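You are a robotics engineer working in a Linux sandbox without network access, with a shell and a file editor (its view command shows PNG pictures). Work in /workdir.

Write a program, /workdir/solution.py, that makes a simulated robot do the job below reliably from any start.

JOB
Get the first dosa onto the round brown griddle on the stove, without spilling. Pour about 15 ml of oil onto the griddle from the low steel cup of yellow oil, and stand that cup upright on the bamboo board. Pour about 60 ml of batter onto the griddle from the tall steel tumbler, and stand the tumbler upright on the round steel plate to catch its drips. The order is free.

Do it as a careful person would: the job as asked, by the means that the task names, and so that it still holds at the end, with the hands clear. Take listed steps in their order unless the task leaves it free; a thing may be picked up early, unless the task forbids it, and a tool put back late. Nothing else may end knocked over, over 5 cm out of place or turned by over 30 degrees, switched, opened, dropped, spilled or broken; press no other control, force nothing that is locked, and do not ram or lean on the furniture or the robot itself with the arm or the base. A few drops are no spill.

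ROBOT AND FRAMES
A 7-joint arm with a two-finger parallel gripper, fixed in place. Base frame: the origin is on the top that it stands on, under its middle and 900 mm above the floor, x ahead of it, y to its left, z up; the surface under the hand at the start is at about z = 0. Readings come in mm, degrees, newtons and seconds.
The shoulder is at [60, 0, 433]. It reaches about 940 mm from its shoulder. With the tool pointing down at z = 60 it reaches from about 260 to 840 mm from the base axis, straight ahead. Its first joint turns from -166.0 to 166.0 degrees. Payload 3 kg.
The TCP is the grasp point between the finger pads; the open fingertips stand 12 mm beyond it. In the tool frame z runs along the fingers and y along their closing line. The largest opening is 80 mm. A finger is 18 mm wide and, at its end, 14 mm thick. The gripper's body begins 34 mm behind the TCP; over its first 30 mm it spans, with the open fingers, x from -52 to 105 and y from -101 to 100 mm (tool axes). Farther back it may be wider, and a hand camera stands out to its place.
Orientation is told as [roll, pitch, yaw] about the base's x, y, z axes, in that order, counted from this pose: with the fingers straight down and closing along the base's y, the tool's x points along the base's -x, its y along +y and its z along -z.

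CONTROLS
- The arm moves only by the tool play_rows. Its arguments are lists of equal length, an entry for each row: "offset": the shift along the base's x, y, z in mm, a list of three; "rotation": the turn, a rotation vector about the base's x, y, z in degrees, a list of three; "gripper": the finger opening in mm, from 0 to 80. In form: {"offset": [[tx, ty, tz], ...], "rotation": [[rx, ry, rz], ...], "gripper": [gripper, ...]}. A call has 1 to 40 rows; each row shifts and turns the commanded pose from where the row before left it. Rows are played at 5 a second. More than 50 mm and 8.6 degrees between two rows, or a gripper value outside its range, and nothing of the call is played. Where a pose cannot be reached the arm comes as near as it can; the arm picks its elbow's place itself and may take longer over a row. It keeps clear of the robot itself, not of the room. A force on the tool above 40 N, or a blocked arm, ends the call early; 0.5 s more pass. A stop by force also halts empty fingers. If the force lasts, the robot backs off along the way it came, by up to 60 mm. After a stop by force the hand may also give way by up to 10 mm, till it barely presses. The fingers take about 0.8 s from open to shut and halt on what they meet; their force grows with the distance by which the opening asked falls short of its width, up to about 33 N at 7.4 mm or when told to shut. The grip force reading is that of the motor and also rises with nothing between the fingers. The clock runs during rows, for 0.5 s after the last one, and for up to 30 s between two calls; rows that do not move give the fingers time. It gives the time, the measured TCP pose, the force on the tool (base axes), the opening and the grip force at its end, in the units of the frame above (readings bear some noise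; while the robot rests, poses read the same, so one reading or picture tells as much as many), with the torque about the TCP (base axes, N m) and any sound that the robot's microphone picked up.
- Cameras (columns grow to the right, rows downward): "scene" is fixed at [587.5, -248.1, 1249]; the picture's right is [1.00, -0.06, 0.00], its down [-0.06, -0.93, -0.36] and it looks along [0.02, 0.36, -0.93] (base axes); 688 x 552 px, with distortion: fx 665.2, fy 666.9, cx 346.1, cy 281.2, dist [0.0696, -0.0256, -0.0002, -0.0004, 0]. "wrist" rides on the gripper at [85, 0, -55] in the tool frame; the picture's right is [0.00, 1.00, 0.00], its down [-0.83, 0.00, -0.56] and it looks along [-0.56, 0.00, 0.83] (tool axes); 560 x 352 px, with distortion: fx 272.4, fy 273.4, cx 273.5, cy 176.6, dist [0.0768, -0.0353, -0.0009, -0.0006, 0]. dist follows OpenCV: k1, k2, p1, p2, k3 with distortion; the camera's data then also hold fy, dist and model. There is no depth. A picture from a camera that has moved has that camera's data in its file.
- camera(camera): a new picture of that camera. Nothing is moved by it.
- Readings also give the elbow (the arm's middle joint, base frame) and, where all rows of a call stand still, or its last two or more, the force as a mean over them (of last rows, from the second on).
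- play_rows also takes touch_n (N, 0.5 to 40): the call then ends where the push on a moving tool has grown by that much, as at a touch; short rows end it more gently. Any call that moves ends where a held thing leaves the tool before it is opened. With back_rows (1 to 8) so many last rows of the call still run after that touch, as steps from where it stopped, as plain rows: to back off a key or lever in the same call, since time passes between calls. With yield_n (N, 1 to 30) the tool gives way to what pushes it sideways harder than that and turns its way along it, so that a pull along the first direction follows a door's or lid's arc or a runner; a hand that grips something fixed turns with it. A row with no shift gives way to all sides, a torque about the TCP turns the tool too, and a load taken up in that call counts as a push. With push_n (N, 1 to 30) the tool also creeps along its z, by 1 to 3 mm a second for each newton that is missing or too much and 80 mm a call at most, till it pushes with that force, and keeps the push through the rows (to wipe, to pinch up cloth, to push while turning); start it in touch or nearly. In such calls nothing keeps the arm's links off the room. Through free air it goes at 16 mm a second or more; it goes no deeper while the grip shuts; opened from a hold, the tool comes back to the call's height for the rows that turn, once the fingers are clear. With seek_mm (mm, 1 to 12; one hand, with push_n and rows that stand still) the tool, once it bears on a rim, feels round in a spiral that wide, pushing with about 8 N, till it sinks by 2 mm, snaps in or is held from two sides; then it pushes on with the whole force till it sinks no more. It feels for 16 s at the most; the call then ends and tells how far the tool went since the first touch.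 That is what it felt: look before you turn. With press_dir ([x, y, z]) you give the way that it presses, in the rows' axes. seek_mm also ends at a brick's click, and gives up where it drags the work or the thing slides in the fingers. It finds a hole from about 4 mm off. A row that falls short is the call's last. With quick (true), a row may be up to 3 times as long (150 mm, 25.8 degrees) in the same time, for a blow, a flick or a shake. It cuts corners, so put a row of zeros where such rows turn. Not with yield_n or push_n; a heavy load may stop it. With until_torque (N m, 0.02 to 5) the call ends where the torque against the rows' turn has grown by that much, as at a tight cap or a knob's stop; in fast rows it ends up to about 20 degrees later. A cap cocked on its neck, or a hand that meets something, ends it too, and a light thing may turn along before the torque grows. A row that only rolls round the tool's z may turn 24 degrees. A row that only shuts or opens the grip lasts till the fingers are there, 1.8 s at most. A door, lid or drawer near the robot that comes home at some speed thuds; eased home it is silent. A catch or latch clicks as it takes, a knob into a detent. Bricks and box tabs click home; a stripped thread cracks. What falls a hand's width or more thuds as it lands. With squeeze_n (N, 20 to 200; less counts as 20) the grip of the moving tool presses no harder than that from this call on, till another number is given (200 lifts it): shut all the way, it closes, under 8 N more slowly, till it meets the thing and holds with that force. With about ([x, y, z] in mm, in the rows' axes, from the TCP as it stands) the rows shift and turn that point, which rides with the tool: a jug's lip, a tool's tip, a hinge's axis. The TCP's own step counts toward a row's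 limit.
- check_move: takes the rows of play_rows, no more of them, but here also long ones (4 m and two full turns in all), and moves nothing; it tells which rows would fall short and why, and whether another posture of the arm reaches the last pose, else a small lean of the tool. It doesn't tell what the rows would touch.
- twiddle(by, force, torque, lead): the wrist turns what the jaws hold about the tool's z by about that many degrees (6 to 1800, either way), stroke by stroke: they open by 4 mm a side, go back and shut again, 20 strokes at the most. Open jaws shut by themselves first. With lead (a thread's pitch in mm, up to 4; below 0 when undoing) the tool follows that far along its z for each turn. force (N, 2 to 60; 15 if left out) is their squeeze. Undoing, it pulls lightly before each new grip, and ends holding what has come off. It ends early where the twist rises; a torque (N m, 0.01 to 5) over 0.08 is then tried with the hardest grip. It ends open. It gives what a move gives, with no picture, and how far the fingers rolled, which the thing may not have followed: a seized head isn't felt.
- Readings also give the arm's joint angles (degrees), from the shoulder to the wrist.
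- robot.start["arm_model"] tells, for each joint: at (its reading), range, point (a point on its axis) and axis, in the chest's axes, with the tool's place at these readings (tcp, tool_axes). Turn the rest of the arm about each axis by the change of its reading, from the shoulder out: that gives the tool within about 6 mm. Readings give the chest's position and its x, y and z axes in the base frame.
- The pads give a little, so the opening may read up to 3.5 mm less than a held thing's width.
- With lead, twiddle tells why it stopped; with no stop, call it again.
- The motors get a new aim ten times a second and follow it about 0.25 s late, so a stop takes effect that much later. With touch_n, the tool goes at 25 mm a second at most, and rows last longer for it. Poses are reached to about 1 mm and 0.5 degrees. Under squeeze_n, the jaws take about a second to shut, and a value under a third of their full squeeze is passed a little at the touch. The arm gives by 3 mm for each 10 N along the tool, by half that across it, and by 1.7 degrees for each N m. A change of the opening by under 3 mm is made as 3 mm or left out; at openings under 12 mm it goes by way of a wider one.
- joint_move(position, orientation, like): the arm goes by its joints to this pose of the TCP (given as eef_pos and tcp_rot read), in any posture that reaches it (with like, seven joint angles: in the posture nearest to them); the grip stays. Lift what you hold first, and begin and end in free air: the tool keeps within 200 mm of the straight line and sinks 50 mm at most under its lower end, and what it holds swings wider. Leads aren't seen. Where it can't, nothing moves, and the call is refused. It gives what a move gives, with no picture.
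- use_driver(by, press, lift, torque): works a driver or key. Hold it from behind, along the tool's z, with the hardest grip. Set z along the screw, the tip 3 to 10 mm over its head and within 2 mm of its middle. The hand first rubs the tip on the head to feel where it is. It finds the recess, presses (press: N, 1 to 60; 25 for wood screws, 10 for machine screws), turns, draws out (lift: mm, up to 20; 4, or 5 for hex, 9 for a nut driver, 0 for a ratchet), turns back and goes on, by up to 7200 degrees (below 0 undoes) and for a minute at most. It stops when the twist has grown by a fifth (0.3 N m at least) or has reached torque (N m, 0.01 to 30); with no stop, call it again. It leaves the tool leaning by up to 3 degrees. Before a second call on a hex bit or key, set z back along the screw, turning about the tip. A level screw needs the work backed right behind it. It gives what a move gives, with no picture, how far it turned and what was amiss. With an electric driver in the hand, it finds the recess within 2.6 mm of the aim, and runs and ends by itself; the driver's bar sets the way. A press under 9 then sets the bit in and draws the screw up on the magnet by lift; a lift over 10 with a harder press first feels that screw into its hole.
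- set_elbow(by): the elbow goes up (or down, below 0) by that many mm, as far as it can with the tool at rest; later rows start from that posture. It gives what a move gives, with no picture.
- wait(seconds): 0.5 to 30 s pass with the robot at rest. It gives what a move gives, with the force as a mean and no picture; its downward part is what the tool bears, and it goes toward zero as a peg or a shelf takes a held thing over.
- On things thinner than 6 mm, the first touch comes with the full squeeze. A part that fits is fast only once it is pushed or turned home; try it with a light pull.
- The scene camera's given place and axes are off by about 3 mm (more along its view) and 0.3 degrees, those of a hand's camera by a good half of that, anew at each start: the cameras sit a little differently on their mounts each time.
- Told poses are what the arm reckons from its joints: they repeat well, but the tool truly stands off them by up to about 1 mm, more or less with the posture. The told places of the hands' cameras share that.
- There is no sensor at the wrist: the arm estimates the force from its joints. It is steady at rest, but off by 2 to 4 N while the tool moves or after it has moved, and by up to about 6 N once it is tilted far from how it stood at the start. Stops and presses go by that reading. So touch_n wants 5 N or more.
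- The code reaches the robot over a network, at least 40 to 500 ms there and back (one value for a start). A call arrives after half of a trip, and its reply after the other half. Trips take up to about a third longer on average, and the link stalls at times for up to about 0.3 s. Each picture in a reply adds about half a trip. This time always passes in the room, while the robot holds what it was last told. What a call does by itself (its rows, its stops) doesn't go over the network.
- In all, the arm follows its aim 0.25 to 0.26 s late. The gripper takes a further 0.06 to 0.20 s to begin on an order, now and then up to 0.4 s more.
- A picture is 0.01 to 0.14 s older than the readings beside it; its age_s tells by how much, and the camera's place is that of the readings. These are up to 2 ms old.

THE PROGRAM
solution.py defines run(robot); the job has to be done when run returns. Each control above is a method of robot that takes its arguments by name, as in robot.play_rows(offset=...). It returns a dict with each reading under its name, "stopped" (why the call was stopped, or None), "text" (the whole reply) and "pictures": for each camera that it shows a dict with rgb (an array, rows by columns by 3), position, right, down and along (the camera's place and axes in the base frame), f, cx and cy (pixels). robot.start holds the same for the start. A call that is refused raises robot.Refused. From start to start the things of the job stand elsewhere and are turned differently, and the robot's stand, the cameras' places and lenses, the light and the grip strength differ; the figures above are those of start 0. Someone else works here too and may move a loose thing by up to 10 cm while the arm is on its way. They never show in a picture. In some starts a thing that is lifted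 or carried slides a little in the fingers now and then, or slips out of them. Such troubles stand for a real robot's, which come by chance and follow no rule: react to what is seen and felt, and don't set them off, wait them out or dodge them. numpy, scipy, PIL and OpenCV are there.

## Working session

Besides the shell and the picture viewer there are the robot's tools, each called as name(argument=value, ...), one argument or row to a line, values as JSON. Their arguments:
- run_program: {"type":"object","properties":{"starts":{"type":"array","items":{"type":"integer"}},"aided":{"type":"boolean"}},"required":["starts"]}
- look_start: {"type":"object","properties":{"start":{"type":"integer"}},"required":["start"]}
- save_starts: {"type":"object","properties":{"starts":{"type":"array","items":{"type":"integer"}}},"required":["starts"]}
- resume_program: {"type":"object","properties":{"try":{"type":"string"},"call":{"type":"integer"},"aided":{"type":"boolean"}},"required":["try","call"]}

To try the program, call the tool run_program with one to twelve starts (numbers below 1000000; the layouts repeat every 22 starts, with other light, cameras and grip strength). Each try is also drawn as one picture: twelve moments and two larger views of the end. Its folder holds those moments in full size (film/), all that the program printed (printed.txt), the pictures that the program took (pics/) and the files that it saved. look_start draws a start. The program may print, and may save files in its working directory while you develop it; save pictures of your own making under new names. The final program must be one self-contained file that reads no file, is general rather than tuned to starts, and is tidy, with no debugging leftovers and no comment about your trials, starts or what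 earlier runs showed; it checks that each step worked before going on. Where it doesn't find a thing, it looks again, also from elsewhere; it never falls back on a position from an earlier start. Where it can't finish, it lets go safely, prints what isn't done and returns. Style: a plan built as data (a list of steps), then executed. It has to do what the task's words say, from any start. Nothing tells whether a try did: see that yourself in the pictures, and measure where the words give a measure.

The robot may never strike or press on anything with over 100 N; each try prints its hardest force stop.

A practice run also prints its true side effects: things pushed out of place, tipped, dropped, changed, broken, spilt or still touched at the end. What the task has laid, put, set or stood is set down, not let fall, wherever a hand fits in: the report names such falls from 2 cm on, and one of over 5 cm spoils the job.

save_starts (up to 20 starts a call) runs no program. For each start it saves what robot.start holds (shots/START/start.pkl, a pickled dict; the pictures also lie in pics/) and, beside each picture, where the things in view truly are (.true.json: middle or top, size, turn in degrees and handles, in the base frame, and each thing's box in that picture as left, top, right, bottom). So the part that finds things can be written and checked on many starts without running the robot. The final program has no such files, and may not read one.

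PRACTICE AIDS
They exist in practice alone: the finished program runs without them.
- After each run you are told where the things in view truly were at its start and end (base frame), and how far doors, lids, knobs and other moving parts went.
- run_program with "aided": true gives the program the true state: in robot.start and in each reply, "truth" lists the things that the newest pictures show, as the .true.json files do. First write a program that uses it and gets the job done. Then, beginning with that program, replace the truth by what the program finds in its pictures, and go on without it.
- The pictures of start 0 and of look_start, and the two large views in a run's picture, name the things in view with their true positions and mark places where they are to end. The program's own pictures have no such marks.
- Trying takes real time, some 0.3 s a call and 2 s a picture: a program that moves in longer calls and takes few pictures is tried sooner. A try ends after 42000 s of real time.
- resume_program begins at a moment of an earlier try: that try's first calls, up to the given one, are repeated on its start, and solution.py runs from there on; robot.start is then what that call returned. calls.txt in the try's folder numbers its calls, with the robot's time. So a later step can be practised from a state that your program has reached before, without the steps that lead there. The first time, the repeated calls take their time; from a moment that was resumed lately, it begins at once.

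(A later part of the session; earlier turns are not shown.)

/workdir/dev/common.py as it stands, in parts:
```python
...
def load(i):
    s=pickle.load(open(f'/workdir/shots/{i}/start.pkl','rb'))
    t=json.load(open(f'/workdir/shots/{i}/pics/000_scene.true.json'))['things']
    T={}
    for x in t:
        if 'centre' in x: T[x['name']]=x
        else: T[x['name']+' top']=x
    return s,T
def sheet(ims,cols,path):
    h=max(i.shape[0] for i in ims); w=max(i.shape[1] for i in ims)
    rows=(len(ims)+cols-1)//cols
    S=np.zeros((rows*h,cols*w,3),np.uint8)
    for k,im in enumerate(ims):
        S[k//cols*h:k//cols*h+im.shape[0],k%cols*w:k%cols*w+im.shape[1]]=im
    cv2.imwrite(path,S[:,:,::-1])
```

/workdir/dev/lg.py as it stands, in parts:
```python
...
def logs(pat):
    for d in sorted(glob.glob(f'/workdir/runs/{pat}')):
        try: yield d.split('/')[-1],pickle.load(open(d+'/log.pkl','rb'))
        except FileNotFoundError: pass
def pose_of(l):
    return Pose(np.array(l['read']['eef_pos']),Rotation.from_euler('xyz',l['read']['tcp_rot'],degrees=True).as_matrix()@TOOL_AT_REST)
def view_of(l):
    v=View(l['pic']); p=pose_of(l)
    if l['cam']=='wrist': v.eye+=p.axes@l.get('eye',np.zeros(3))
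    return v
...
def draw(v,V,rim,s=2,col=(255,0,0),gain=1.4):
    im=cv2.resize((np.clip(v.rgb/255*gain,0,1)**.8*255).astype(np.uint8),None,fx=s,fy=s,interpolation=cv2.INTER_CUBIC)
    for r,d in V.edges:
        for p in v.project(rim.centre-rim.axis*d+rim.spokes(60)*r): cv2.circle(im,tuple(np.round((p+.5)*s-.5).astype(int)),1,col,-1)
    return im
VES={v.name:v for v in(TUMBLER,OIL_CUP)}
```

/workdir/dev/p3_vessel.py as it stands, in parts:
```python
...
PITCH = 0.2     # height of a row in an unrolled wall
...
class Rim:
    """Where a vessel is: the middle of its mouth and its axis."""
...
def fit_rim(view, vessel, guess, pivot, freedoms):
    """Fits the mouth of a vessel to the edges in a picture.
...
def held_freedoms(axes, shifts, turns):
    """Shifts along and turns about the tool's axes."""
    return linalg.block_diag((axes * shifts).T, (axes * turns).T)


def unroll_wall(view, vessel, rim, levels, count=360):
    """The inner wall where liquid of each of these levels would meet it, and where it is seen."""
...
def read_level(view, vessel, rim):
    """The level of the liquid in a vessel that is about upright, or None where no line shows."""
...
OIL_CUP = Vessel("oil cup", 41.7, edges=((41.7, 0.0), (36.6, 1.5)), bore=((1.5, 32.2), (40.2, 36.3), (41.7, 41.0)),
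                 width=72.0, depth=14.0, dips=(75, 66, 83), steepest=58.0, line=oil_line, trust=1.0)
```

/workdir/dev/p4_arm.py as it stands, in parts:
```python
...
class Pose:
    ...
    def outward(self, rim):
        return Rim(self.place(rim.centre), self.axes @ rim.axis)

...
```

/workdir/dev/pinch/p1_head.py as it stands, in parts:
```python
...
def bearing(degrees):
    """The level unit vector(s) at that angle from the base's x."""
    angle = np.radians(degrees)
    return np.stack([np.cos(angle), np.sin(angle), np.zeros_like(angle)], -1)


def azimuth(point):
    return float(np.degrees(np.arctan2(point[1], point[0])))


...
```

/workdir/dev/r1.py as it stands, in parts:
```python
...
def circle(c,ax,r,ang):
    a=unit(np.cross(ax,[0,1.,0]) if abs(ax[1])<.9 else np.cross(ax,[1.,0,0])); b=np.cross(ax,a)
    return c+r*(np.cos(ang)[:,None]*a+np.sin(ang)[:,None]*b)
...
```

```bash
cd /workdir; cat dev/p5_job.py; cat dev/d_log.py dev/d3.py dev/d4.py
```

```text
# ---------------------------------------------------------------- the job

@dataclass(frozen=True)
class Thing:
    """Something that is looked for."""
    name: str
    score: object       # rates each point of a top view
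    level: float        # the height at which it shows
    needed: float       # the least score that counts
    radius: float
    top: float
    floor: float = 0.0  # the height of a vessel's foot on it
    slack: float = 0.0  # how far from its best place a vessel may stand


GRIDDLE = Thing("griddle", griddle_score, level=140.0, needed=0.7, radius=142.0, top=143.0)
PLATE = Thing("steel plate", plate_score, level=20.0, needed=0.6, radius=124.0, top=22.0, floor=4.0, slack=45.0)
BOARD = Thing("bamboo board", board_score, level=18.0, needed=0.65, radius=140.0, top=18.0, floor=18.0, slack=120.0)
THINGS = {TUMBLER: Thing(TUMBLER.name, tumbler_score, level=96.5, needed=0.45, radius=38.0, top=98.0),
          OIL_CUP: Thing(OIL_CUP.name, oil_cup_score, level=25.0, needed=0.4, radius=42.0, top=45.0)}

TRAVEL = 285.0          # height of the grasp point on the way
OPEN = 80.0             # the widest opening
BACK = 33.0             # how far behind a vessel's middle the fingers pass its rim
POURING_WRIST = -80.0   # angle of the last joint from which the hand can tip far
DRAIN = 4.0             # seconds for which a tilt is held


def grip_pose(vessel, centre, heading, dip):
    """The pose that has the pads on both sides of the vessel, just under its flared rim."""
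    ahead, right = bearing(heading), bearing(heading - 90)
    axes = turn(right * (90 - dip)) @ np.stack([ahead, right, -UP], 1)
    return Pose(centre - vessel.depth * UP - 4 * np.cos(np.radians(dip)) * ahead, axes)


@dataclass
class Hold:
    """A vessel in the fingers: its rim in the tool frame, and where its foot stood."""
    vessel: Vessel
    rim: Rim
    origin: np.ndarray

    def _axes(self, heading, tilt):
        """The tool's axes for that tilt toward the heading, and the lip in the tool frame."""
        left = unit(np.cross(self.rim.axis, [1.0, 0.0, 0.0]))
        own = np.stack([np.cross(left, self.rim.axis), left, self.rim.axis])
        return (turn(heading * UP) @ turn([0.0, tilt, 0.0]) @ own,
                self.rim.centre + own[0] * self.vessel.radius)

    def standing(self, foot, heading):
        axes, _ = self._axes(heading, 0.0)
        return Pose(foot + self.vessel.height * UP - axes @ self.rim.centre, axes)

    def pouring(self, griddle, heading, tilt):
        """The lip over the griddle, as low as the vessel and the hand allow.

        To save reach, the lip stays a little short of the middle and the hand swivels toward the base as it tips.
        """
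        heading += 0.35 * tilt * np.sin(np.radians(heading - azimuth(griddle)))
        axes, lip = self._axes(heading, tilt)
        lowest = ((np.concatenate([HAND, self.vessel.outline(self.rim)]) - lip) @ axes[2]).min()
        point = griddle - 30 * bearing(azimuth(griddle)) - 12 * bearing(heading)
        return Pose(at_height(point, GRIDDLE.top + 14 + max(-lowest, 16)) - axes @ lip, axes)


@dataclass
class Content:
    """What is known of the liquid in a vessel."""
    vessel: Vessel
    full: float = 0.0       # ml before it was first tipped
    tilt: float = 0.0       # the most that it has been tipped
    readings: list = field(default_factory=list)    # ml, as read since it was last tipped

    @property
    def poured(self):
        if not self.tilt:
            return 0.0
        expected = self.vessel.kept(self.tilt)
        surplus = np.median(self.readings) - expected if self.readings else 0.0
        return self.full - expected - float(np.clip(self.vessel.trust * surplus, -6, 6))

    def tilt_to_pour(self, ml):
        """The tilt at which that much more runs out."""
        if not self.tilt:
            self.full = float(np.median(self.readings))
        return self.vessel.tilt_keeping((self.vessel.kept(self.tilt) if self.tilt else self.full) - ml)


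class Cook:
    """The steps of the job.  Each goes on from whatever state the last one has left."""

    def __init__(self, robot):
        self.arm = Arm(robot)
        self.places = {}        # where each thing was last seen
        self.stove = []
        self.hold = None
        self.contents = {vessel: Content(vessel) for vessel in THINGS}

    def note(self, *words): pass  # dev
    # -- looking

    def obstacles(self, but=None):
        column = Block(400 * UP, 130.0)
        return [column, *self.stove, *(Block(at_height(place, thing.top), thing.radius)
                                       for thing, place in self.places.items() if thing is not but)]

    def view(self, camera):
        """A new picture, with the robot and its load masked."""
        view, (near, far) = self.arm.look(camera), self.arm.parts()
        load = [self.hold.vessel.outline(self.arm.pose.outward(self.hold.rim))] if self.hold else []
        for part in near + load + (far if camera == "scene" else []):
            view.hide(part)
        return view

    def spot(self, thing, view, near=None):
        """Where the picture shows the thing, within reach and, if given, near that point; or None."""
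        centre, half = (np.array([450.0, 0.0]), 750) if near is None else (near, 180 + thing.radius)
        top = TopView(view, view.granite(), at_height(centre, thing.level), half, 3 if near is None else 2)
        x, y = top.points[..., 0], top.points[..., 1]
        score, needed = thing.score(top), thing.needed
        allowed = (np.hypot(x, y) > 200) & (np.hypot(x, y) < 1020) & (x > 0) & (np.abs(y) < 2.2 * x + 100)
        if near is not None:
            away = np.hypot(x - near[0], y - near[1])
            score, needed, allowed = score - away / 2000, 0.75 * needed, allowed & (away < 150)
        if self.stove and thing is not GRIDDLE:
            allowed &= self.stove[0].beside(top.points) > 0
        best = np.unravel_index(np.argmax(np.where(allowed, score, -1)), score.shape)
        self.note("spot", thing.name, round(score[best], 2), np.round(top.points[best]))  # dev
        return top.points[best].copy() if allowed[best] and score[best] >= needed else None

    def lookouts(self):
        """Pictures from where the arm is, then from a row of places over the counter."""
        yield self.view("scene")
        yield self.view("wrist")
        for angle in (25, -10, -45, 55):
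            self.rise()
            here = self.arm.pose
            swing = angle - azimuth(here.position)
            self.arm.travel(Pose(at_height(600 * bearing(angle), 420), turn(swing * UP) @ here.axes), swing)
            yield self.view("scene")
            yield self.view("wrist")

    def find(self, thing):
        """Looks round until the thing is seen.  Returns the picture that shows it."""
        for view in self.lookouts():
            point = self.spot(thing, view)
            if point is not None:
                self.places[thing] = point
                return view
        raise Trouble(f"the {thing.name} was not found")

    def gripping(self, vessel):
        return abs(self.arm.gap - vessel.width) < 9

    def watch(self):
        """Sees how the vessel sits in the fingers now and, if it is upright, how much is in it."""
        hold, vessel = self.hold, self.hold.vessel
        if not self.gripping(vessel):
            raise Trouble(f"the {vessel.name} has left the fingers")
        view, pose = self.arm.look("wrist"), self.arm.pose
        rim, quality = fit_rim(view, vessel, pose.outward(hold.rim), pose.position,
                               held_freedoms(pose.axes, (1.0, 0.3, 1.0), (0.5, 2.0, 0.5)))
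        for slide in (0, -14, 14, -28, 28):
            if slide and quality > 0.68:
                break
            guess = pose.outward(hold.rim).moved(turn(slide * pose.axes[:, 1]), pose.position, 0)
            other, better = fit_rim(view, vessel, guess, pose.position,
                                    held_freedoms(pose.axes, (4.0, 1.0, 4.0), (1.5, 6.0, 1.5)))
            if better > quality + 0.1:
                rim, quality = other, better
        if quality < 0.45:
            raise Trouble(f"the {vessel.name} is not made out in the fingers")
        hold.rim = pose.inward(rim)
        level = read_level(view, vessel, rim) if rim.tilt < 12 else None
        if level is not None:
            self.contents[vessel].readings.append(vessel.volume(level))
        self.note("held", self.arm.gap, hold.rim.centre, np.degrees(hold.rim.axis[:2]), f"q {quality:.2f} tilt {rim.tilt:.1f}", level and f"level {level:.1f} ml {vessel.volume(level):.1f}")  # dev
        return rim

    # -- moving

    def rise(self):
        self.arm.glide(self.arm.pose.at(max(self.arm.pose.position[2], TRAVEL)), stride=20)

    def go_over(self, place, routes, obstacles, wrist=None):
        """Travels to over a place, with the heading that suits one of the routes best.

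        A route gives the poses that have to be reached for a place and a heading.  Returns route and heading.
        """
        def from_above(route):
            return lambda heading: [(poses := route(place, heading))[0].at(TRAVEL), *poses]
        load = [self.hold.vessel.outline(self.hold.rim)] if self.hold else []
        number, heading, twist = self.arm.choose([from_above(route) for route in routes], obstacles, load, wrist)
        self.note("go", number, round(heading), twist, np.array(self.arm.last_choice))  # dev
        self.arm.travel(routes[number](place, heading)[0].at(TRAVEL), twist, 30 if self.hold else 45)
        return routes[number], heading

    def hover(self, thing, routes, wrist=None):
        """Goes over the thing until the hand's camera shows that it is still there."""
        for _ in range(5):
            self.rise()
            if self.hold:
                self.watch()
            if thing not in self.places:
                self.find(thing)
            place = self.places[thing]
            route, heading = self.go_over(place, routes, self.obstacles(thing), wrist)
            if self.still_there(thing, place):
                return route, heading
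        raise Trouble(f"the {thing.name} is not seen from near")

    def still_there(self, thing, place):
        seen = self.spot(thing, self.view("wrist"), place)
        if seen is None:
            del self.places[thing]
            return False
        self.places[thing] = seen
        return apart(seen, place) < 25

    def tip(self, heading, tilt, pace):
        """Tips the vessel over the griddle, from its present tilt, by `pace` degrees a row at most."""
        rim = self.arm.pose.outward(self.hold.rim)
        start = rim.tilt * np.sign(rim.axis @ bearing(heading))

        def path(share):
            return self.hold.pouring(self.places[GRIDDLE], heading, start + share * (tilt - start))
        self.arm.glide(path(0), stride=15)
        self.arm.sweep(path, abs(tilt - start) / pace)

    # -- taking and leaving

    def approach(self, vessel):
        """Brings the open fingers just over the vessel's wall.  Returns its rim and the pose that pinches it."""
        arm, thing = self.arm, THINGS[vessel]
        routes = [lambda place, heading, dip=dip, floor=0.0:
                  [(grip := grip_pose(vessel, at_height(place, floor + vessel.height), heading, dip)).back(BACK), grip]
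                  for dip in vessel.dips]
        for _ in range(4):
            self.rise()
            arm.opening = OPEN
            route, heading = self.hover(thing, routes, POURING_WRIST)
            on_plate = PLATE in self.places and apart(self.places[PLATE], self.places[thing]) < PLATE.radius - 30
            floors = (PLATE.floor,) if on_plate else (0.0, BOARD.floor)
            floor = floors[0]
            for _ in range(3):
                aim = at_height(self.places[thing], floor + vessel.height)
                arm.glide(route(aim, heading, floor=floor)[1].back(10).raised(vessel.depth + 35))
                view = arm.look("wrist")
                rim, quality = fit_rim(view, vessel, Rim(aim), aim, standing_freedoms(5, 5))
                self.note("rim", rim.centre, round(quality, 2))  # dev
                floor = min(floors, key=lambda floor: abs(floor + vessel.height - rim.centre[2]))
                error = floor + vessel.height - rim.centre[2]
                if quality < 0.45 or abs(error) > 12:
                    break
                centre = self.places[thing] = rim.centre + view.axes[2] * error / view.axes[2, 2]
                if np.linalg.norm(centre - aim) < 5:
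                    return Rim(centre), route(centre, heading, floor=floor)[1]
        raise Trouble(f"the {vessel.name} is not made out from near")

    def take(self, vessel):
        """Pinches the vessel by its wall and lifts it, unless it is in the fingers already."""
        if self.hold:
            return
        arm = self.arm
        rim, pinch = self.approach(vessel)
        arm.glide(pinch.back(BACK).raised(vessel.depth + 20))
        if arm.feel([pinch.back(BACK), pinch], 5, 8):
            raise Trouble(f"the fingers met something on their way round the wall of the {vessel.name}")
        arm.grip(0)
        pose, expected = arm.pose, pinch.inward(rim)
        seen, quality = fit_rim(arm.look("wrist"), vessel, pose.outward(expected), pose.position,
                                held_freedoms(pose.axes, (4.0, 3.0, 4.0), (1.0, 1.0, 1.0)))
        error = expected.centre - pose.inward(seen).centre
        self.note("pinch", arm.gap, pose.position - pinch.position, error, f"q {quality:.2f} tilt {seen.tilt:.1f}")  # dev
        if not self.gripping(vessel) or quality < 0.45 or np.linalg.norm(error) > 10:
            raise Trouble(f"the fingers did not get the wall of the {vessel.name}")
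        arm.eye_shift += error
        self.hold = Hold(vessel, Rim(expected.centre, pose.inward(seen).axis), rim.centre - vessel.height * UP)
        del self.places[THINGS[vessel]]
        self.watch()
        arm.glide(pose.raised(15), stride=6)
        self.watch()

    def set_down(self, foot, heading):
        """Lowers the vessel until it is felt to stand, lets go and rises.  Returns its rim."""
        arm, vessel = self.arm, self.hold.vessel
        down = self.hold.standing(foot, heading)
        arm.glide(down.raised(10), stride=12)
        for _ in range(4):
            touched = arm.feel([down.raised(-10)], 1.5, 6)
            self.note("down", touched, arm.pose.position - down.position, arm.state["force"])  # dev
            if not touched or arm.pose.position[2] - down.position[2] < 4:
                break
        if not touched or abs(arm.pose.position[2] - down.position[2]) > 6 or not self.gripping(vessel):
            raise Trouble(f"the {vessel.name} did not come to stand at the height of its place")
        arm.grip(OPEN)
        self.hold = None
        self.places[THINGS[vessel]] = foot
        arm.glide(arm.pose.back(BACK), stride=8)
        arm.glide(arm.pose.raised(vessel.depth + 35), stride=12)
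        expected = Rim(foot + vessel.height * UP)
        rim, quality = fit_rim(arm.look("wrist"), vessel, expected, foot, standing_freedoms(4, 2))
        self.note("stood", rim.centre - expected.centre, round(quality, 2))  # dev
        self.rise()
        if quality < 0.45 or abs(rim.centre[2] - expected.centre[2]) > 6:
            raise Trouble(f"the {vessel.name} is not seen standing upright")
        return rim

    def recover(self):
        """After trouble: takes stock of what is in the fingers, rights it and rises."""
        arm = self.arm
        arm.rest(0.5)
        if self.hold:
            rim = arm.pose.outward(self.hold.rim)
            if not self.gripping(self.hold.vessel):
                self.places[THINGS[self.hold.vessel]] = rim.centre
                self.hold = None
            elif rim.tilt > 10 and apart(rim.centre, self.places.get(GRIDDLE, np.zeros(2))) < GRIDDLE.radius:
                self.tip(azimuth(rim.axis), 0, pace=4)
        elif arm.gap > 40:
            arm.grip(OPEN)
        self.rise()

    def let_go(self):
        """Stands what is still held where it was taken from."""
        if self.hold:
            foot = self.hold.origin
            self.rise()
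            _, heading = self.go_over(foot, [lambda place, heading: [self.hold.standing(place, heading)]],
                                      self.obstacles())
            self.set_down(foot, heading)

    # -- steps

    def survey(self):
        """Finds the griddle, the stove under it and its handle, and whatever else is in sight."""
        view = self.find(GRIDDLE)
        griddle, granite = self.places[GRIDDLE], view.granite()
        top = TopView(view, granite, at_height(griddle, 95), 540, 3)
        steel = sum(np.sign(170 - abs(aside)) * top.rays(top.smooth, np.arange(-120, 470, 10), aside)
                    for aside in (-195, -145, 145, 195))
        along = float(np.argmax(steel.mean(1)))
        top = TopView(view, granite, at_height(griddle, 165), 330, 3)
        left, bar, right = (top.rays(np.log(top.light), np.arange(180, 310, 5), aside) for aside in (28, 0, -28))
        handle = float(np.argmax(ramp(np.minimum(left, right) - bar, 0, 0.4).mean(1)))
        middle = griddle + 170 * bearing(along)
        self.note("stove", along, handle)  # dev
        self.stove = [Block(at_height(middle, 97), 5.0, (302, 166), along),
                      *(Block(at_height(middle + knob * bearing(along), 80), 5.0, (20, 186), along)
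                        for knob in (-110, 110)),
                      Block(at_height(griddle + 255 * bearing(handle), 185), 18.0, (70, 0), handle)]
        for thing in (PLATE, BOARD, *THINGS.values()):
            point = self.spot(thing, view)
            if point is not None:
                self.places[thing] = point

    def gauge(self, heading):
        """Reads the level over the griddle, from several poses if need be."""
        content = self.contents[self.hold.vessel]
        for tilt, lift in ((0, 0), (6, 30), (-6, 30), (0, 60)):
            self.arm.glide(self.hold.pouring(self.places[GRIDDLE], heading, tilt).raised(lift), stride=15)
            self.arm.rest(1.5)
            self.watch()
            if len(content.readings) >= 2:
                return
        if not content.readings:
            raise Trouble(f"the level in the {content.vessel.name} does not show")

    def pour(self, vessel, wanted):
        """Pours most of the amount, measures what has run out, and makes up the rest."""
        content = self.contents[vessel]
        self.take(vessel)

        def route(place, heading):
            return [self.hold.pouring(place, heading, tilt) for tilt in (0, 15, 45, vessel.steepest)]
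        _, heading = self.hover(GRIDDLE, [route])
        for _ in range(5):
            self.gauge(heading)
            missing = wanted - content.poured
            self.note("POURED", vessel.name, f"{content.poured:.1f} full {content.full:.1f} tilt {content.tilt:.1f} kept {vessel.kept(content.tilt):.1f}", np.array(content.readings))  # dev
            if missing < 0.08 * wanted:
                return
            tilt = content.tilt_to_pour(missing if content.tilt else 0.7 * missing)
            self.tip(heading, tilt - 15, pace=4)
            self.watch()
            content.tilt, content.readings = max(content.tilt, tilt), []
            self.tip(heading, tilt, pace=1.5)
            self.arm.rest(DRAIN)
            self.watch()
            self.tip(heading, 0, pace=4)
        raise Trouble(f"only about {content.poured:.0f} ml ran out")

    def stand(self, vessel, thing):
        """Stands the vessel on the thing and checks that it is there."""
        self.take(vessel)

        def route(place, heading):
            return [self.hold.standing(at_height(place, thing.floor), heading)]
        _, heading = self.hover(thing, [route])
        place = self.places[thing]
        self.watch()
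        self.arm.glide(route(place, heading)[0].raised(50), stride=20)
        seen = self.spot(thing, self.view("wrist"), place)
        if seen is not None and apart(seen, place) > 0.7 * thing.slack:
            raise Trouble(f"the {thing.name} is no longer where it was")
        self.watch()
        rim = self.set_down(at_height(place, thing.floor), heading)
        for camera in ("wrist", "scene"):
            view = self.view(camera)
            view.hide(vessel.outline(rim))
            seen = self.spot(thing, view, place)
            if seen is not None and apart(seen, rim.centre) < thing.slack:
                return
        raise Trouble(f"the {vessel.name} is not seen well on the {thing.name}")


# ---------------------------------------------------------------- the plan

PLAN = [
    ("find the griddle", Cook.survey, ()),
    ("pour 60 ml of batter onto the griddle", Cook.pour, (TUMBLER, 60.0)),
    ("stand the tumbler on the steel plate", Cook.stand, (TUMBLER, PLATE)),
    ("pour 15 ml of oil onto the griddle", Cook.pour, (OIL_CUP, 15.0)),
    ("stand the oil cup on the bamboo board", Cook.stand, (OIL_CUP, BOARD)),
]
ATTEMPTS = 5


def succeeds(robot, action, *arguments):
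    try:
        action(*arguments)
    except (Trouble, robot.Refused) as trouble:
        print(f"Trouble: {trouble}")
        return False
    return True


def execute(robot, cook, plan):
    for number, (_, step, arguments) in enumerate(plan):
        for _ in range(ATTEMPTS):
            if succeeds(robot, step, cook, *arguments):
                break
            succeeds(robot, cook.recover)
        else:
            succeeds(robot, cook.let_go)
            print("Not done:", "; ".join(words for words, _, _ in plan[number:]))
            return
    print("Done.")


def run(robot):
    execute(robot, Cook(robot), PLAN)


# ---- dev
import pickle, traceback, time
np.set_printoptions(precision=2, suppress=True, linewidth=200)
class Spy:
    def __init__(s, robot):
        s._r = robot; s.start = robot.start; s.Refused = robot.Refused; s.last = robot.start; s.log = []; s.tag = ''; s.cook = None; s.n = 0; s.moves=[]
    def __getattr__(s, name):
        def call(**kw):
            r = getattr(s._r, name)(**kw); s.n += 1
            if name == 'camera':
                h = s.cook and s.cook.hold
                s.log.append(dict(tag=s.tag, cam=kw['camera'], pic=r['pictures'][kw['camera']], truth=r.get('truth'), n=s.n,
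                                  by=[f.name for f in traceback.extract_stack()[-6:-1]],
                                  eye=s.cook.arm.eye_shift.copy(), hold=h and (h.vessel.name, h.rim.centre, h.rim.axis),
                                  read={k: v for k, v in s.last.items() if k not in ('pictures', 'truth', 'text', 'arm_model')}))
            elif 'eef_pos' in r:
                s.last = r; s.moves.append((s.n, r['t'], r['eef_pos'], r['tcp_rot'], r['joint angles'], r['finger_gap'], r['force'], r['stopped'], time.time()))
            return r
        return call
def dev_run(robot, cls, work):
    spy = Spy(robot); cook = cls(spy); spy.cook = cook; cook.spy = spy
    out = open('notes.txt', 'w')
    def note(*w):
        if w[0] in ('held', 'pinch') and spy.log[-1]['truth']:
            p = cook.arm.pose; t = [x for x in spy.log[-1]['truth'] if 'centre' in x and x['name'] in ('oil cup', 'steel tumbler') and np.linalg.norm(x['centre'] - p.position) < 110]
            if t: w += ('TRUE', t[0]['tilt'], np.round((t[0]['centre'] - p.position) @ p.axes))
        print(f'[{spy.n} p{len(spy.log)-1} t{spy.last["t"]:.0f}]', *w, file=out, flush=True)
    cook.note = note
    import builtins
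    globals()['print'] = lambda *w, **k: (builtins.print(*w, **k), k or builtins.print('>>', *w, file=out, flush=True))
    try: work(cook)
    except Exception as e: traceback.print_exc(file=out); print('EXC', repr(e))
    finally:
        pickle.dump(spy.log, open('log.pkl', 'wb')); pickle.dump(spy.moves, open('moves.pkl', 'wb'))
        q = np.array([m[4] for m in spy.moves]); note('q min', q.min(0), 'max', q.max(0))
def work(c):
    execute(c.spy, c, PLAN)
    print(*(f'{k.poured:.1f}/{k.full:.0f}' for k in c.contents.values()))
def run(robot): dev_run(robot, Cook, work)
def work(c):
    c.survey(); arm = c.arm
    for v, tilt in ((TUMBLER, 50), (OIL_CUP, 25)):
        for n in range(4):
            try:
                c.take(v)
                def route(place, heading): return [c.hold.pouring(place, heading, t) for t in (0, 15, 45, v.steepest)]
                _, h = c.hover(GRIDDLE, [route]); c.watch()
                c.tip(h, tilt, 4); c.watch(); arm.rest(4); c.watch(); c.tip(h, 0, 4); c.watch()
                c.stand(v, PLATE if v is TUMBLER else BOARD); break
            except Trouble as e: print(e); succeeds(c.spy, c.recover)
        else: return
def run(robot): dev_run(robot, Cook, work)
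```

```bash
cd /workdir; ls runs | tail -30; cat runs/017_start13/notes.txt; cat dev/lv.py; cat dev/lg.py; cat dev/common.py
```

```text
003_start0
004_start0
005_start0
006_start0
006_start9
007_start0
008_start4
009_start0
011_start0
012_start11
013_start0
013_start17
013_start21
013_start8
014_start1
014_start13
014_start21
014_start8
015_start13
015_start2
015_start3
015_start5
016_start0
016_start13
016_start2
017_start0
017_start13
017_start2
017_start21
[1 p0 t0] spot griddle 1.27 [804. 342. 140.]
[1 p0 t0] stove 358.0 320.0
[1 p0 t0] spot steel plate 1.22 [378. -54.  20.]
[1 p0 t0] spot bamboo board 1.0 [372. 303.  18.]
[1 p0 t0] spot steel tumbler 1.25 [ 678. -111.   96.]
[1 p0 t0] spot oil cup 1.0 [846.  57.  25.]
[1 p0 t0] go 0 255 75 [110.43  25.  ]
[3 p1 t7] spot steel tumbler 1.17 [ 676. -115.   96.]
[5 p2 t10] rim [ 674.58 -115.06   99.12] 0.88
[9 p3 t19] pinch 67.0 [ 0.79 -0.47  0.6 ] [-1.97  0.68  3.13] q 0.93 tilt 0.7 TRUE 1 [-12.   1.  30.]
[10 p4 t19] held 67.0 [  8.04  -0.   -14.05] [23.46 -1.02] q 0.92 tilt 0.9 level 40.8 ml 102.6 TRUE 1 [-12.   1.  30.]
[12 p5 t22] held 67.0 [  7.99  -0.26 -13.94] [23.54 -1.15] q 0.92 tilt 1.2 level 40.8 ml 102.6 TRUE 1 [-12.   0.  30.]
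[14 p6 t27] held 67.0 [  7.91  -0.06 -13.6 ] [23.52 -1.07] q 0.93 tilt 1.3 level 40.8 ml 102.6 TRUE 1 [-12.   0.  30.]
[14 p6 t27] go 0 305 50 [60.   22.36]
[16 p7 t34] spot griddle 1.11 [804. 334. 140.]
[17 p8 t34] held 67.0 [  8.66  -0.37 -14.21] [23.37 -1.18] q 0.94 tilt 0.2 level 39.6 ml 99.1 TRUE 0 [-12.   1.  30.]
[20 p9 t43] held 67.0 [  8.16  -0.26 -13.36] [23.45 -1.28] q 0.93 tilt 50.0 None TRUE 50 [-12.   1.  30.]
[22 p10 t48] held 67.0 [  8.2   -0.29 -13.58] [23.36 -1.28] q 0.93 tilt 49.9 None TRUE 50 [-12.   1.  30.]
[24 p11 t54] held 67.0 [  8.13  -0.5  -14.36] [23.31 -1.18] q 0.93 tilt 0.4 level 39.5 ml 99.0 TRUE 1 [-12.   1.  30.]
[26 p12 t57] held 67.0 [  8.08  -0.45 -13.82] [23.81 -1.14] q 0.88 tilt 0.9 level 39.0 ml 97.5 TRUE 1 [-13.   0.  30.]
[26 p12 t57] go 0 -179 -125 [145.79  22.17]
[28 p13 t65] spot steel plate 0.97 [374. -62.  20.]
[29 p14 t65] held 67.0 [  8.76   0.52 -14.03] [24.38 -0.63] q 0.89 tilt 0.6 level 38.4 ml 95.9 TRUE 1 [-11.   2.  30.]
[31 p15 t69] spot steel plate 0.71 [376. -62.  20.]
[32 p16 t69] held 67.0 [  8.97   0.64 -13.93] [24.07 -0.37] q 0.92 tilt 0.5 level 39.2 ml 98.0 TRUE 1 [-12.   1.  30.]
[34 p16 t76] down True [-0.5  -0.18  0.81] [-0.1, -0.1, 0.1]
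[38 p17 t82] stood [-0.71  0.06 -0.62] 0.83
[40 p18 t86] spot steel plate 1.08 [372. -62.  20.]
[40 p18 t86] go 1 71 -110 [39.47 12.35]
[42 p19 t94] spot oil cup 1.0 [844.  55.  25.]
[44 p20 t97] rim [841.74  51.35  41.57] 0.78
[48 p21 t105] pinch 73.6 [0.39 0.37 0.3 ] [ 0.57  0.29 -0.23] q 0.82 tilt 0.4 TRUE 0 [-2.  0.  6.]
[49 p22 t105] held 73.6 [  7.17  -0.   -12.11] [22.97  0.08] q 0.83 tilt 0.4 None TRUE 0 [-2.  0.  6.]
[51 p23 t108] held 73.6 [  7.01  -0.15 -12.32] [23.08  0.08] q 0.85 tilt 0.4 None TRUE 0 [-2. -0.  5.]
[53 p24 t114] held 73.6 [  7.07  -0.13 -12.12] [23.02  0.05] q 0.87 tilt 0.3 None TRUE 0 [-2. -0.  6.]
[53 p24 t114] go 0 106 35 [48.72 20.08]
[55 p25 t119] spot griddle 1.09 [800. 338. 140.]
[56 p26 t119] held 73.6 [  7.12   0.66 -11.97] [23.43 -0.08] q 0.74 tilt 0.4 None TRUE 1 [-2.  1.  5.]
[59 p27 t127] held 73.6 [  7.35   0.26 -12.77] [22.58 -0.18] q 0.77 tilt 23.7 None TRUE 24 [-2.  0.  5.]
[61 p28 t132] held 73.6 [  7.37   0.25 -12.67] [22.42 -0.21] q 0.76 tilt 23.5 None TRUE 24 [-2.  0.  5.]
[63 p29 t136] held 73.6 [  7.05   0.18 -12.19] [22.99 -0.1 ] q 0.75 tilt 0.8 None TRUE 1 [-2.  0.  6.]
[65 p30 t140] held 73.6 [  7.2    0.06 -12.01] [22.92 -0.26] q 0.74 tilt 0.8 None TRUE 1 [-2.  0.  6.]
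[65 p30 t140] go 0 126 20 [164.16  25.  ]
[67 p31 t146] spot bamboo board 0.98 [352. 301.  18.]
[68 p32 t146] held 73.6 [  6.82   0.43 -12.39] [22.67 -0.3 ] q 0.84 tilt 0.4 None TRUE 0 [-2. -0.  5.]
[70 p33 t151] spot bamboo board 0.68 [334. 297.  18.]
[71 p34 t151] held 73.6 [  6.9    0.6  -12.51] [22.86 -0.21] q 0.88 tilt 0.3 None TRUE 0 [-2.  0.  5.]
[73 p34 t157] down True [ 0.23 -0.54  0.32] [-1.6, -0.5, 1.0]
[77 p35 t164] stood [-0.02 -0.2   0.52] 0.92
[79 p36 t169] spot bamboo board 0.99 [352. 301.  18.]
[79 p36 t169] q min [  1.8 -10.4 -17.7  47.6 -33.   18.4 -88. ] max [ 38.1  81.8  28.5 151.9  76.2  71.6  89.2]
from cache import *
PITCH=0.2
def step(values, seen, span):
    """Mean below less mean above each level (rows run upward)."""
    n=int(round(span/PITCH))
    k=np.r_[np.ones(n),0,-np.ones(n)]/n
    d=ndimage.correlate1d(values,k,axis=0,mode='nearest')
    return d*ndimage.minimum_filter1d(seen,2*n+1,axis=0,mode='nearest')
def batter_line(log, seen):
    light=log.mean(2)
    near,far=step(light,seen,1.2),step(light,seen,4)
    return np.tanh(np.abs(near)/0.2)*ramp(far*np.sign(near),0,0.3)
def oil_line(log, seen):
    green=cv2.blur(2*log[...,1]-log[...,0]-log[...,2],(7,3))
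    dry=np.percentile(green[seen],25)
    oil=ramp(green-dry,0.03,0.16)
    return 0.6*step(oil,seen,1.5)*ramp(ndimage.correlate1d(oil,np.r_[np.zeros(20),np.ones(15)]/15,axis=0,mode='nearest'),1.0,0.4)+0.4*np.tanh(-step(log.mean(2),seen,1.0)/0.2)*ramp(step(oil,seen,3),0,0.3)
def level(view,V,rim,dbg=False):
    levels=np.arange(0,0.72*V.height,PITCH)
    rgb,seen=unroll_wall(view,V,rim,levels,360)
    seen=ndimage.minimum_filter1d(seen,7,axis=1,mode='wrap')
    k=int(round(azimuth(seen.sum(0)@bearing(np.arange(360.)))))
    rgb,seen=(np.roll(a,180-k,1)[:,110:251] for a in(rgb,seen))
    E=(batter_line if V is TUMBLER else oil_line)(np.log(rgb+8),seen)
    s=np.radians(np.arange(-70,71)); best=(-1,)
    rows=np.arange(len(levels))[:,None]; cols=np.arange(141)
    lim=V.height/100
    for a in np.linspace(-3,3,13)*lim*1.5:
        for b in np.linspace(-3,3,7)*lim*2:
            idx=np.clip(rows+np.round((a*np.sin(s)+b*(1-np.cos(s)))/PITCH).astype(int),0,len(levels)-1)
            n=seen[idx,cols].sum(1)
            sc=E[idx,cols].sum(1)/np.maximum(n,50)-0.003*(a/lim)**2-0.001*(b/lim)**2
            i=np.argmax(sc)
            if sc[i]>best[0]: best=(sc[i],i,a,b,idx[i],sc)
    sc,i,a,b,idx,prof=best
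    w=seen[idx,cols]; z=float(levels[idx][w].mean())
    prof=prof.copy(); prof[np.abs(levels-levels[i])<2.5]=0
    if dbg: return z,sc,prof.max(),a,b,rgb,seen,idx,E
    return z,sc
if __name__=='__main__':
    import time
    last=None
    for it in items(sys.argv[1]):
        if 'tip' in it['tag'] or (len(sys.argv)>2 and sys.argv[2] not in it['name']): continue
        V=VES[it['name']]; v=view_of(it['l']); r=Rim(it['c'],it['a']); p=pose_of(it['l']); h=p.inward(r)
        if last!=(it['run'],V): last=(it['run'],V); print(it['run'],V.name); h0=None
        t=time.time(); z,sc,s2,a,b,*_=level(v,V,r,True); t=time.time()-t
        print(f"  {it['i']:3d} {it['tag'][-8:]:9s} z {z:5.1f} sc {sc:.2f} 2nd {s2:.2f} a {a:5.1f} b {b:5.1f} q {it['q']:.2f} tilt {r.tilt:.1f} true {it['tilt']} c",h.centre,np.degrees(h.axis[:2]))
import pickle,sys,glob,numpy as np
from common import *
exec(open('p1_head.py').read()+open('p2_view.py').read()+open('p3_vessel.py').read()+open('p4_arm.py').read()+open('p5_job.py').read())
np.set_printoptions(precision=2,suppress=True,linewidth=220)
def logs(pat):
    for d in sorted(glob.glob(f'/workdir/runs/{pat}')):
        try: yield d.split('/')[-1],pickle.load(open(d+'/log.pkl','rb'))
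        except FileNotFoundError: pass
def pose_of(l):
    return Pose(np.array(l['read']['eef_pos']),Rotation.from_euler('xyz',l['read']['tcp_rot'],degrees=True).as_matrix()@TOOL_AT_REST)
def view_of(l):
    v=View(l['pic']); p=pose_of(l)
    if l['cam']=='wrist': v.eye+=p.axes@l.get('eye',np.zeros(3))
    return v
def tr(l,name):
    for x in l['truth'] or []:
        if x['name']==name and 'centre' in x: return x
def draw(v,V,rim,s=2,col=(255,0,0),gain=1.4):
    im=cv2.resize((np.clip(v.rgb/255*gain,0,1)**.8*255).astype(np.uint8),None,fx=s,fy=s,interpolation=cv2.INTER_CUBIC)
    for r,d in V.edges:
        for p in v.project(rim.centre-rim.axis*d+rim.spokes(60)*r): cv2.circle(im,tuple(np.round((p+.5)*s-.5).astype(int)),1,col,-1)
    return im
VES={v.name:v for v in(TUMBLER,OIL_CUP)}
import pickle, json, numpy as np, cv2
def load(i):
    s=pickle.load(open(f'/workdir/shots/{i}/start.pkl','rb'))
    t=json.load(open(f'/workdir/shots/{i}/pics/000_scene.true.json'))['things']
    T={}
    for x in t:
        if 'centre' in x: T[x['name']]=x
        else: T[x['name']+' top']=x
    return s,T
def sheet(ims,cols,path):
    h=max(i.shape[0] for i in ims); w=max(i.shape[1] for i in ims)
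    rows=(len(ims)+cols-1)//cols
    S=np.zeros((rows*h,cols*w,3),np.uint8)
    for k,im in enumerate(ims):
        S[k//cols*h:k//cols*h+im.shape[0],k%cols*w:k%cols*w+im.shape[1]]=im
    cv2.imwrite(path,S[:,:,::-1])
```

```bash
cd /workdir; python - <<'E'
import pickle,glob
for d in sorted(glob.glob('runs/017*')):
    m=pickle.load(open(d+'/moves.pkl','rb'))
    print(d,len(m),m[-1][1], m[-1][-1]-m[0][-1])
E
cat runs/017_start13/calls.txt | head -70; ls runs/017_start13
```

```text
runs/017_start0 43 160.5 365.7007715702057
runs/017_start13 42 168.9 338.2059066295624
runs/017_start2 42 154.7 279.4018712043762
runs/017_start21 45 163.9 313.9889962673187
1 0.2 s camera
2 6.8 s play_rows
3 7.1 s camera
4 10.3 s play_rows
5 10.6 s camera
6 12.4 s play_rows
7 16.6 s play_rows
8 18.7 s play_rows
9 19.0 s camera
10 19.5 s camera
11 21.8 s play_rows
12 22.1 s camera
13 26.7 s play_rows
14 27.0 s camera
15 34.1 s play_rows
16 34.5 s camera
17 35.0 s camera
18 37.7 s play_rows
19 42.9 s play_rows
20 43.2 s camera
21 48.2 s wait
22 48.5 s camera
23 54.0 s play_rows
24 54.3 s camera
25 56.6 s play_rows
26 56.9 s camera
27 64.7 s play_rows
28 65.0 s camera
29 65.5 s camera
30 69.4 s play_rows
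31 69.7 s camera
32 70.2 s camera
33 72.9 s play_rows
34 75.6 s play_rows
35 77.2 s play_rows
36 79.8 s play_rows
37 82.4 s play_rows
38 82.7 s camera
39 86.5 s play_rows
40 86.8 s camera
41 93.5 s play_rows
42 93.8 s camera
43 97.4 s play_rows
44 97.7 s camera
45 99.6 s play_rows
46 103.6 s play_rows
47 105.4 s play_rows
48 105.7 s camera
49 106.2 s camera
50 108.5 s play_rows
51 108.8 s camera
52 114.4 s play_rows
53 114.7 s camera
54 119.1 s play_rows
55 119.4 s camera
56 119.9 s camera
57 123.6 s play_rows
58 126.8 s play_rows
59 127.1 s camera
60 132.3 s wait
61 132.6 s camera
62 136.1 s play_rows
63 136.4 s camera
64 139.6 s play_rows
65 139.9 s camera
66 145.9 s play_rows
67 146.2 s camera
68 146.8 s camera
69 151.3 s play_rows
70 151.6 s camera
calls.txt
film
film.png
log.pkl
moves.pkl
notes.txt
pics
printed.txt
solution.py
```

```bash
cd /workdir/dev; cat > w1.py <<'E'
from lg import *
# w1.py pattern name : wrist pictures while a vessel is held upright
ims=[]
for run,L in logs(sys.argv[1]):
    for i,l in enumerate(L):
        if l['cam']=='wrist' and l['hold'] and sys.argv[2] in l['hold'][0] and 'watch' in l['by']:
            if len(sys.argv)>3 and i not in eval(sys.argv[3]): continue
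            v=view_of(l); p=pose_of(l); V=VES[l['hold'][0]]
            rim=p.outward(Rim(*l['hold'][1:]))
            im=draw(v,V,rim,2)[150:704,200:920].copy()
            cv2.putText(im,f'{run} {i}',(5,20),0,.6,(255,255,0),2)
            ims.append(im)
sheet(ims,2,'/workdir/viz/w1.png')
E
python w1.py '017_start13' oil '(22,26,29,34)'
```

```text
(no output)
```

View /workdir/viz/w1.png

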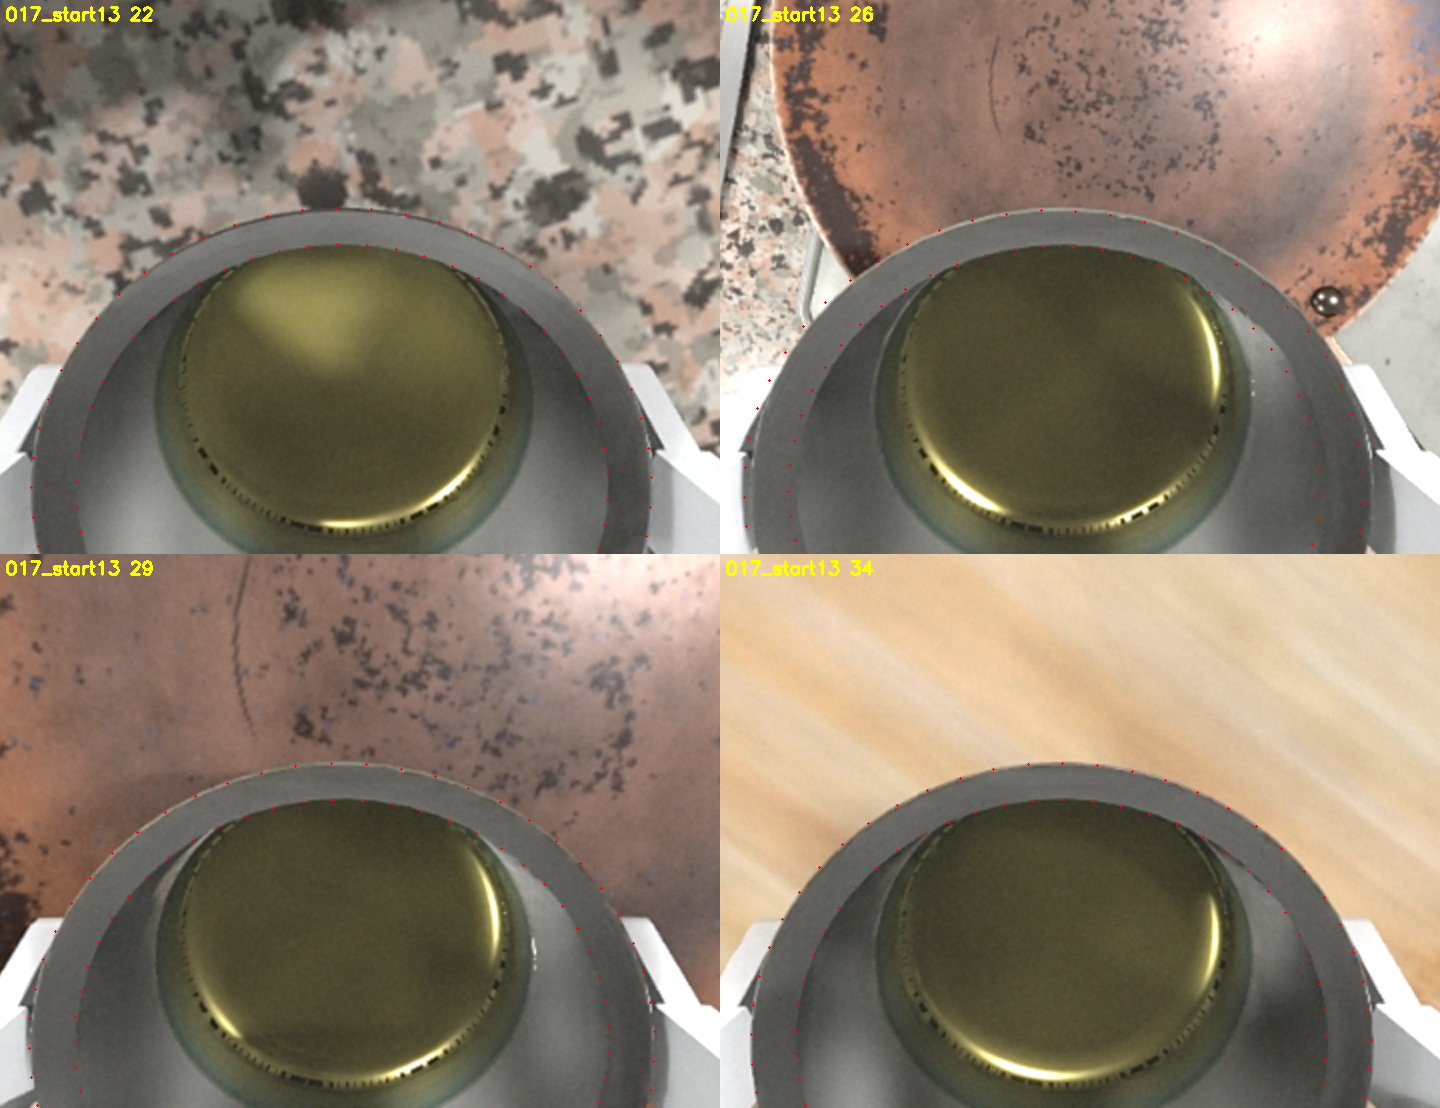

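```bash
cd /workdir/dev; cat > w2.py <<'E'
from lg import *
# w2.py pattern name [idx]: unrolled walls with the level that is read
ims=[]
for run,L in logs(sys.argv[1]):
    for i,l in enumerate(L):
        if l['cam']=='wrist' and l['hold'] and sys.argv[2] in l['hold'][0] and 'watch' in l['by']:
            if len(sys.argv)>3 and i not in eval(sys.argv[3]): continue
            v=view_of(l); p=pose_of(l); V=VES[l['hold'][0]]
            rim=p.outward(Rim(*l['hold'][1:]))
            rim,q=fit_rim(v,V,rim,p.position,held_freedoms(p.axes,(1.0,0.3,1.0),(0.5,2.0,0.5)))
            if rim.tilt>12: continue
            levels=np.arange(0,0.75*V.height,PITCH)
            rgb,seen=unroll_wall(v,V,rim,levels)
            k=round(azimuth(seen.sum(0)@bearing(np.arange(360.))))
            rgb,seen=(np.roll(a,180-k,1) for a in(rgb,seen))
            z=read_level(v,V,rim)
            im=(np.clip(rgb/255*1.6,0,1)**.8*255*np.where(seen,1,.35)[...,None]).astype(np.uint8)[::-1]
            im=cv2.resize(im,(720,160 if V is OIL_CUP else 240))
            if z: 
                y=int(im.shape[0]*(1-z/levels[-1]))
                for x in range(0,720,40): cv2.circle(im,(x,y),1,(255,0,0),-1)
            cv2.putText(im,f'{run} {i} {z and round(z,1)}',(5,14),0,.5,(255,255,0),1)
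            ims.append(im)
sheet(ims,2,'/workdir/viz/w2.png')
E
python w2.py '017*' oil '(21,22,26,29)'
```

```text
(no output)
```

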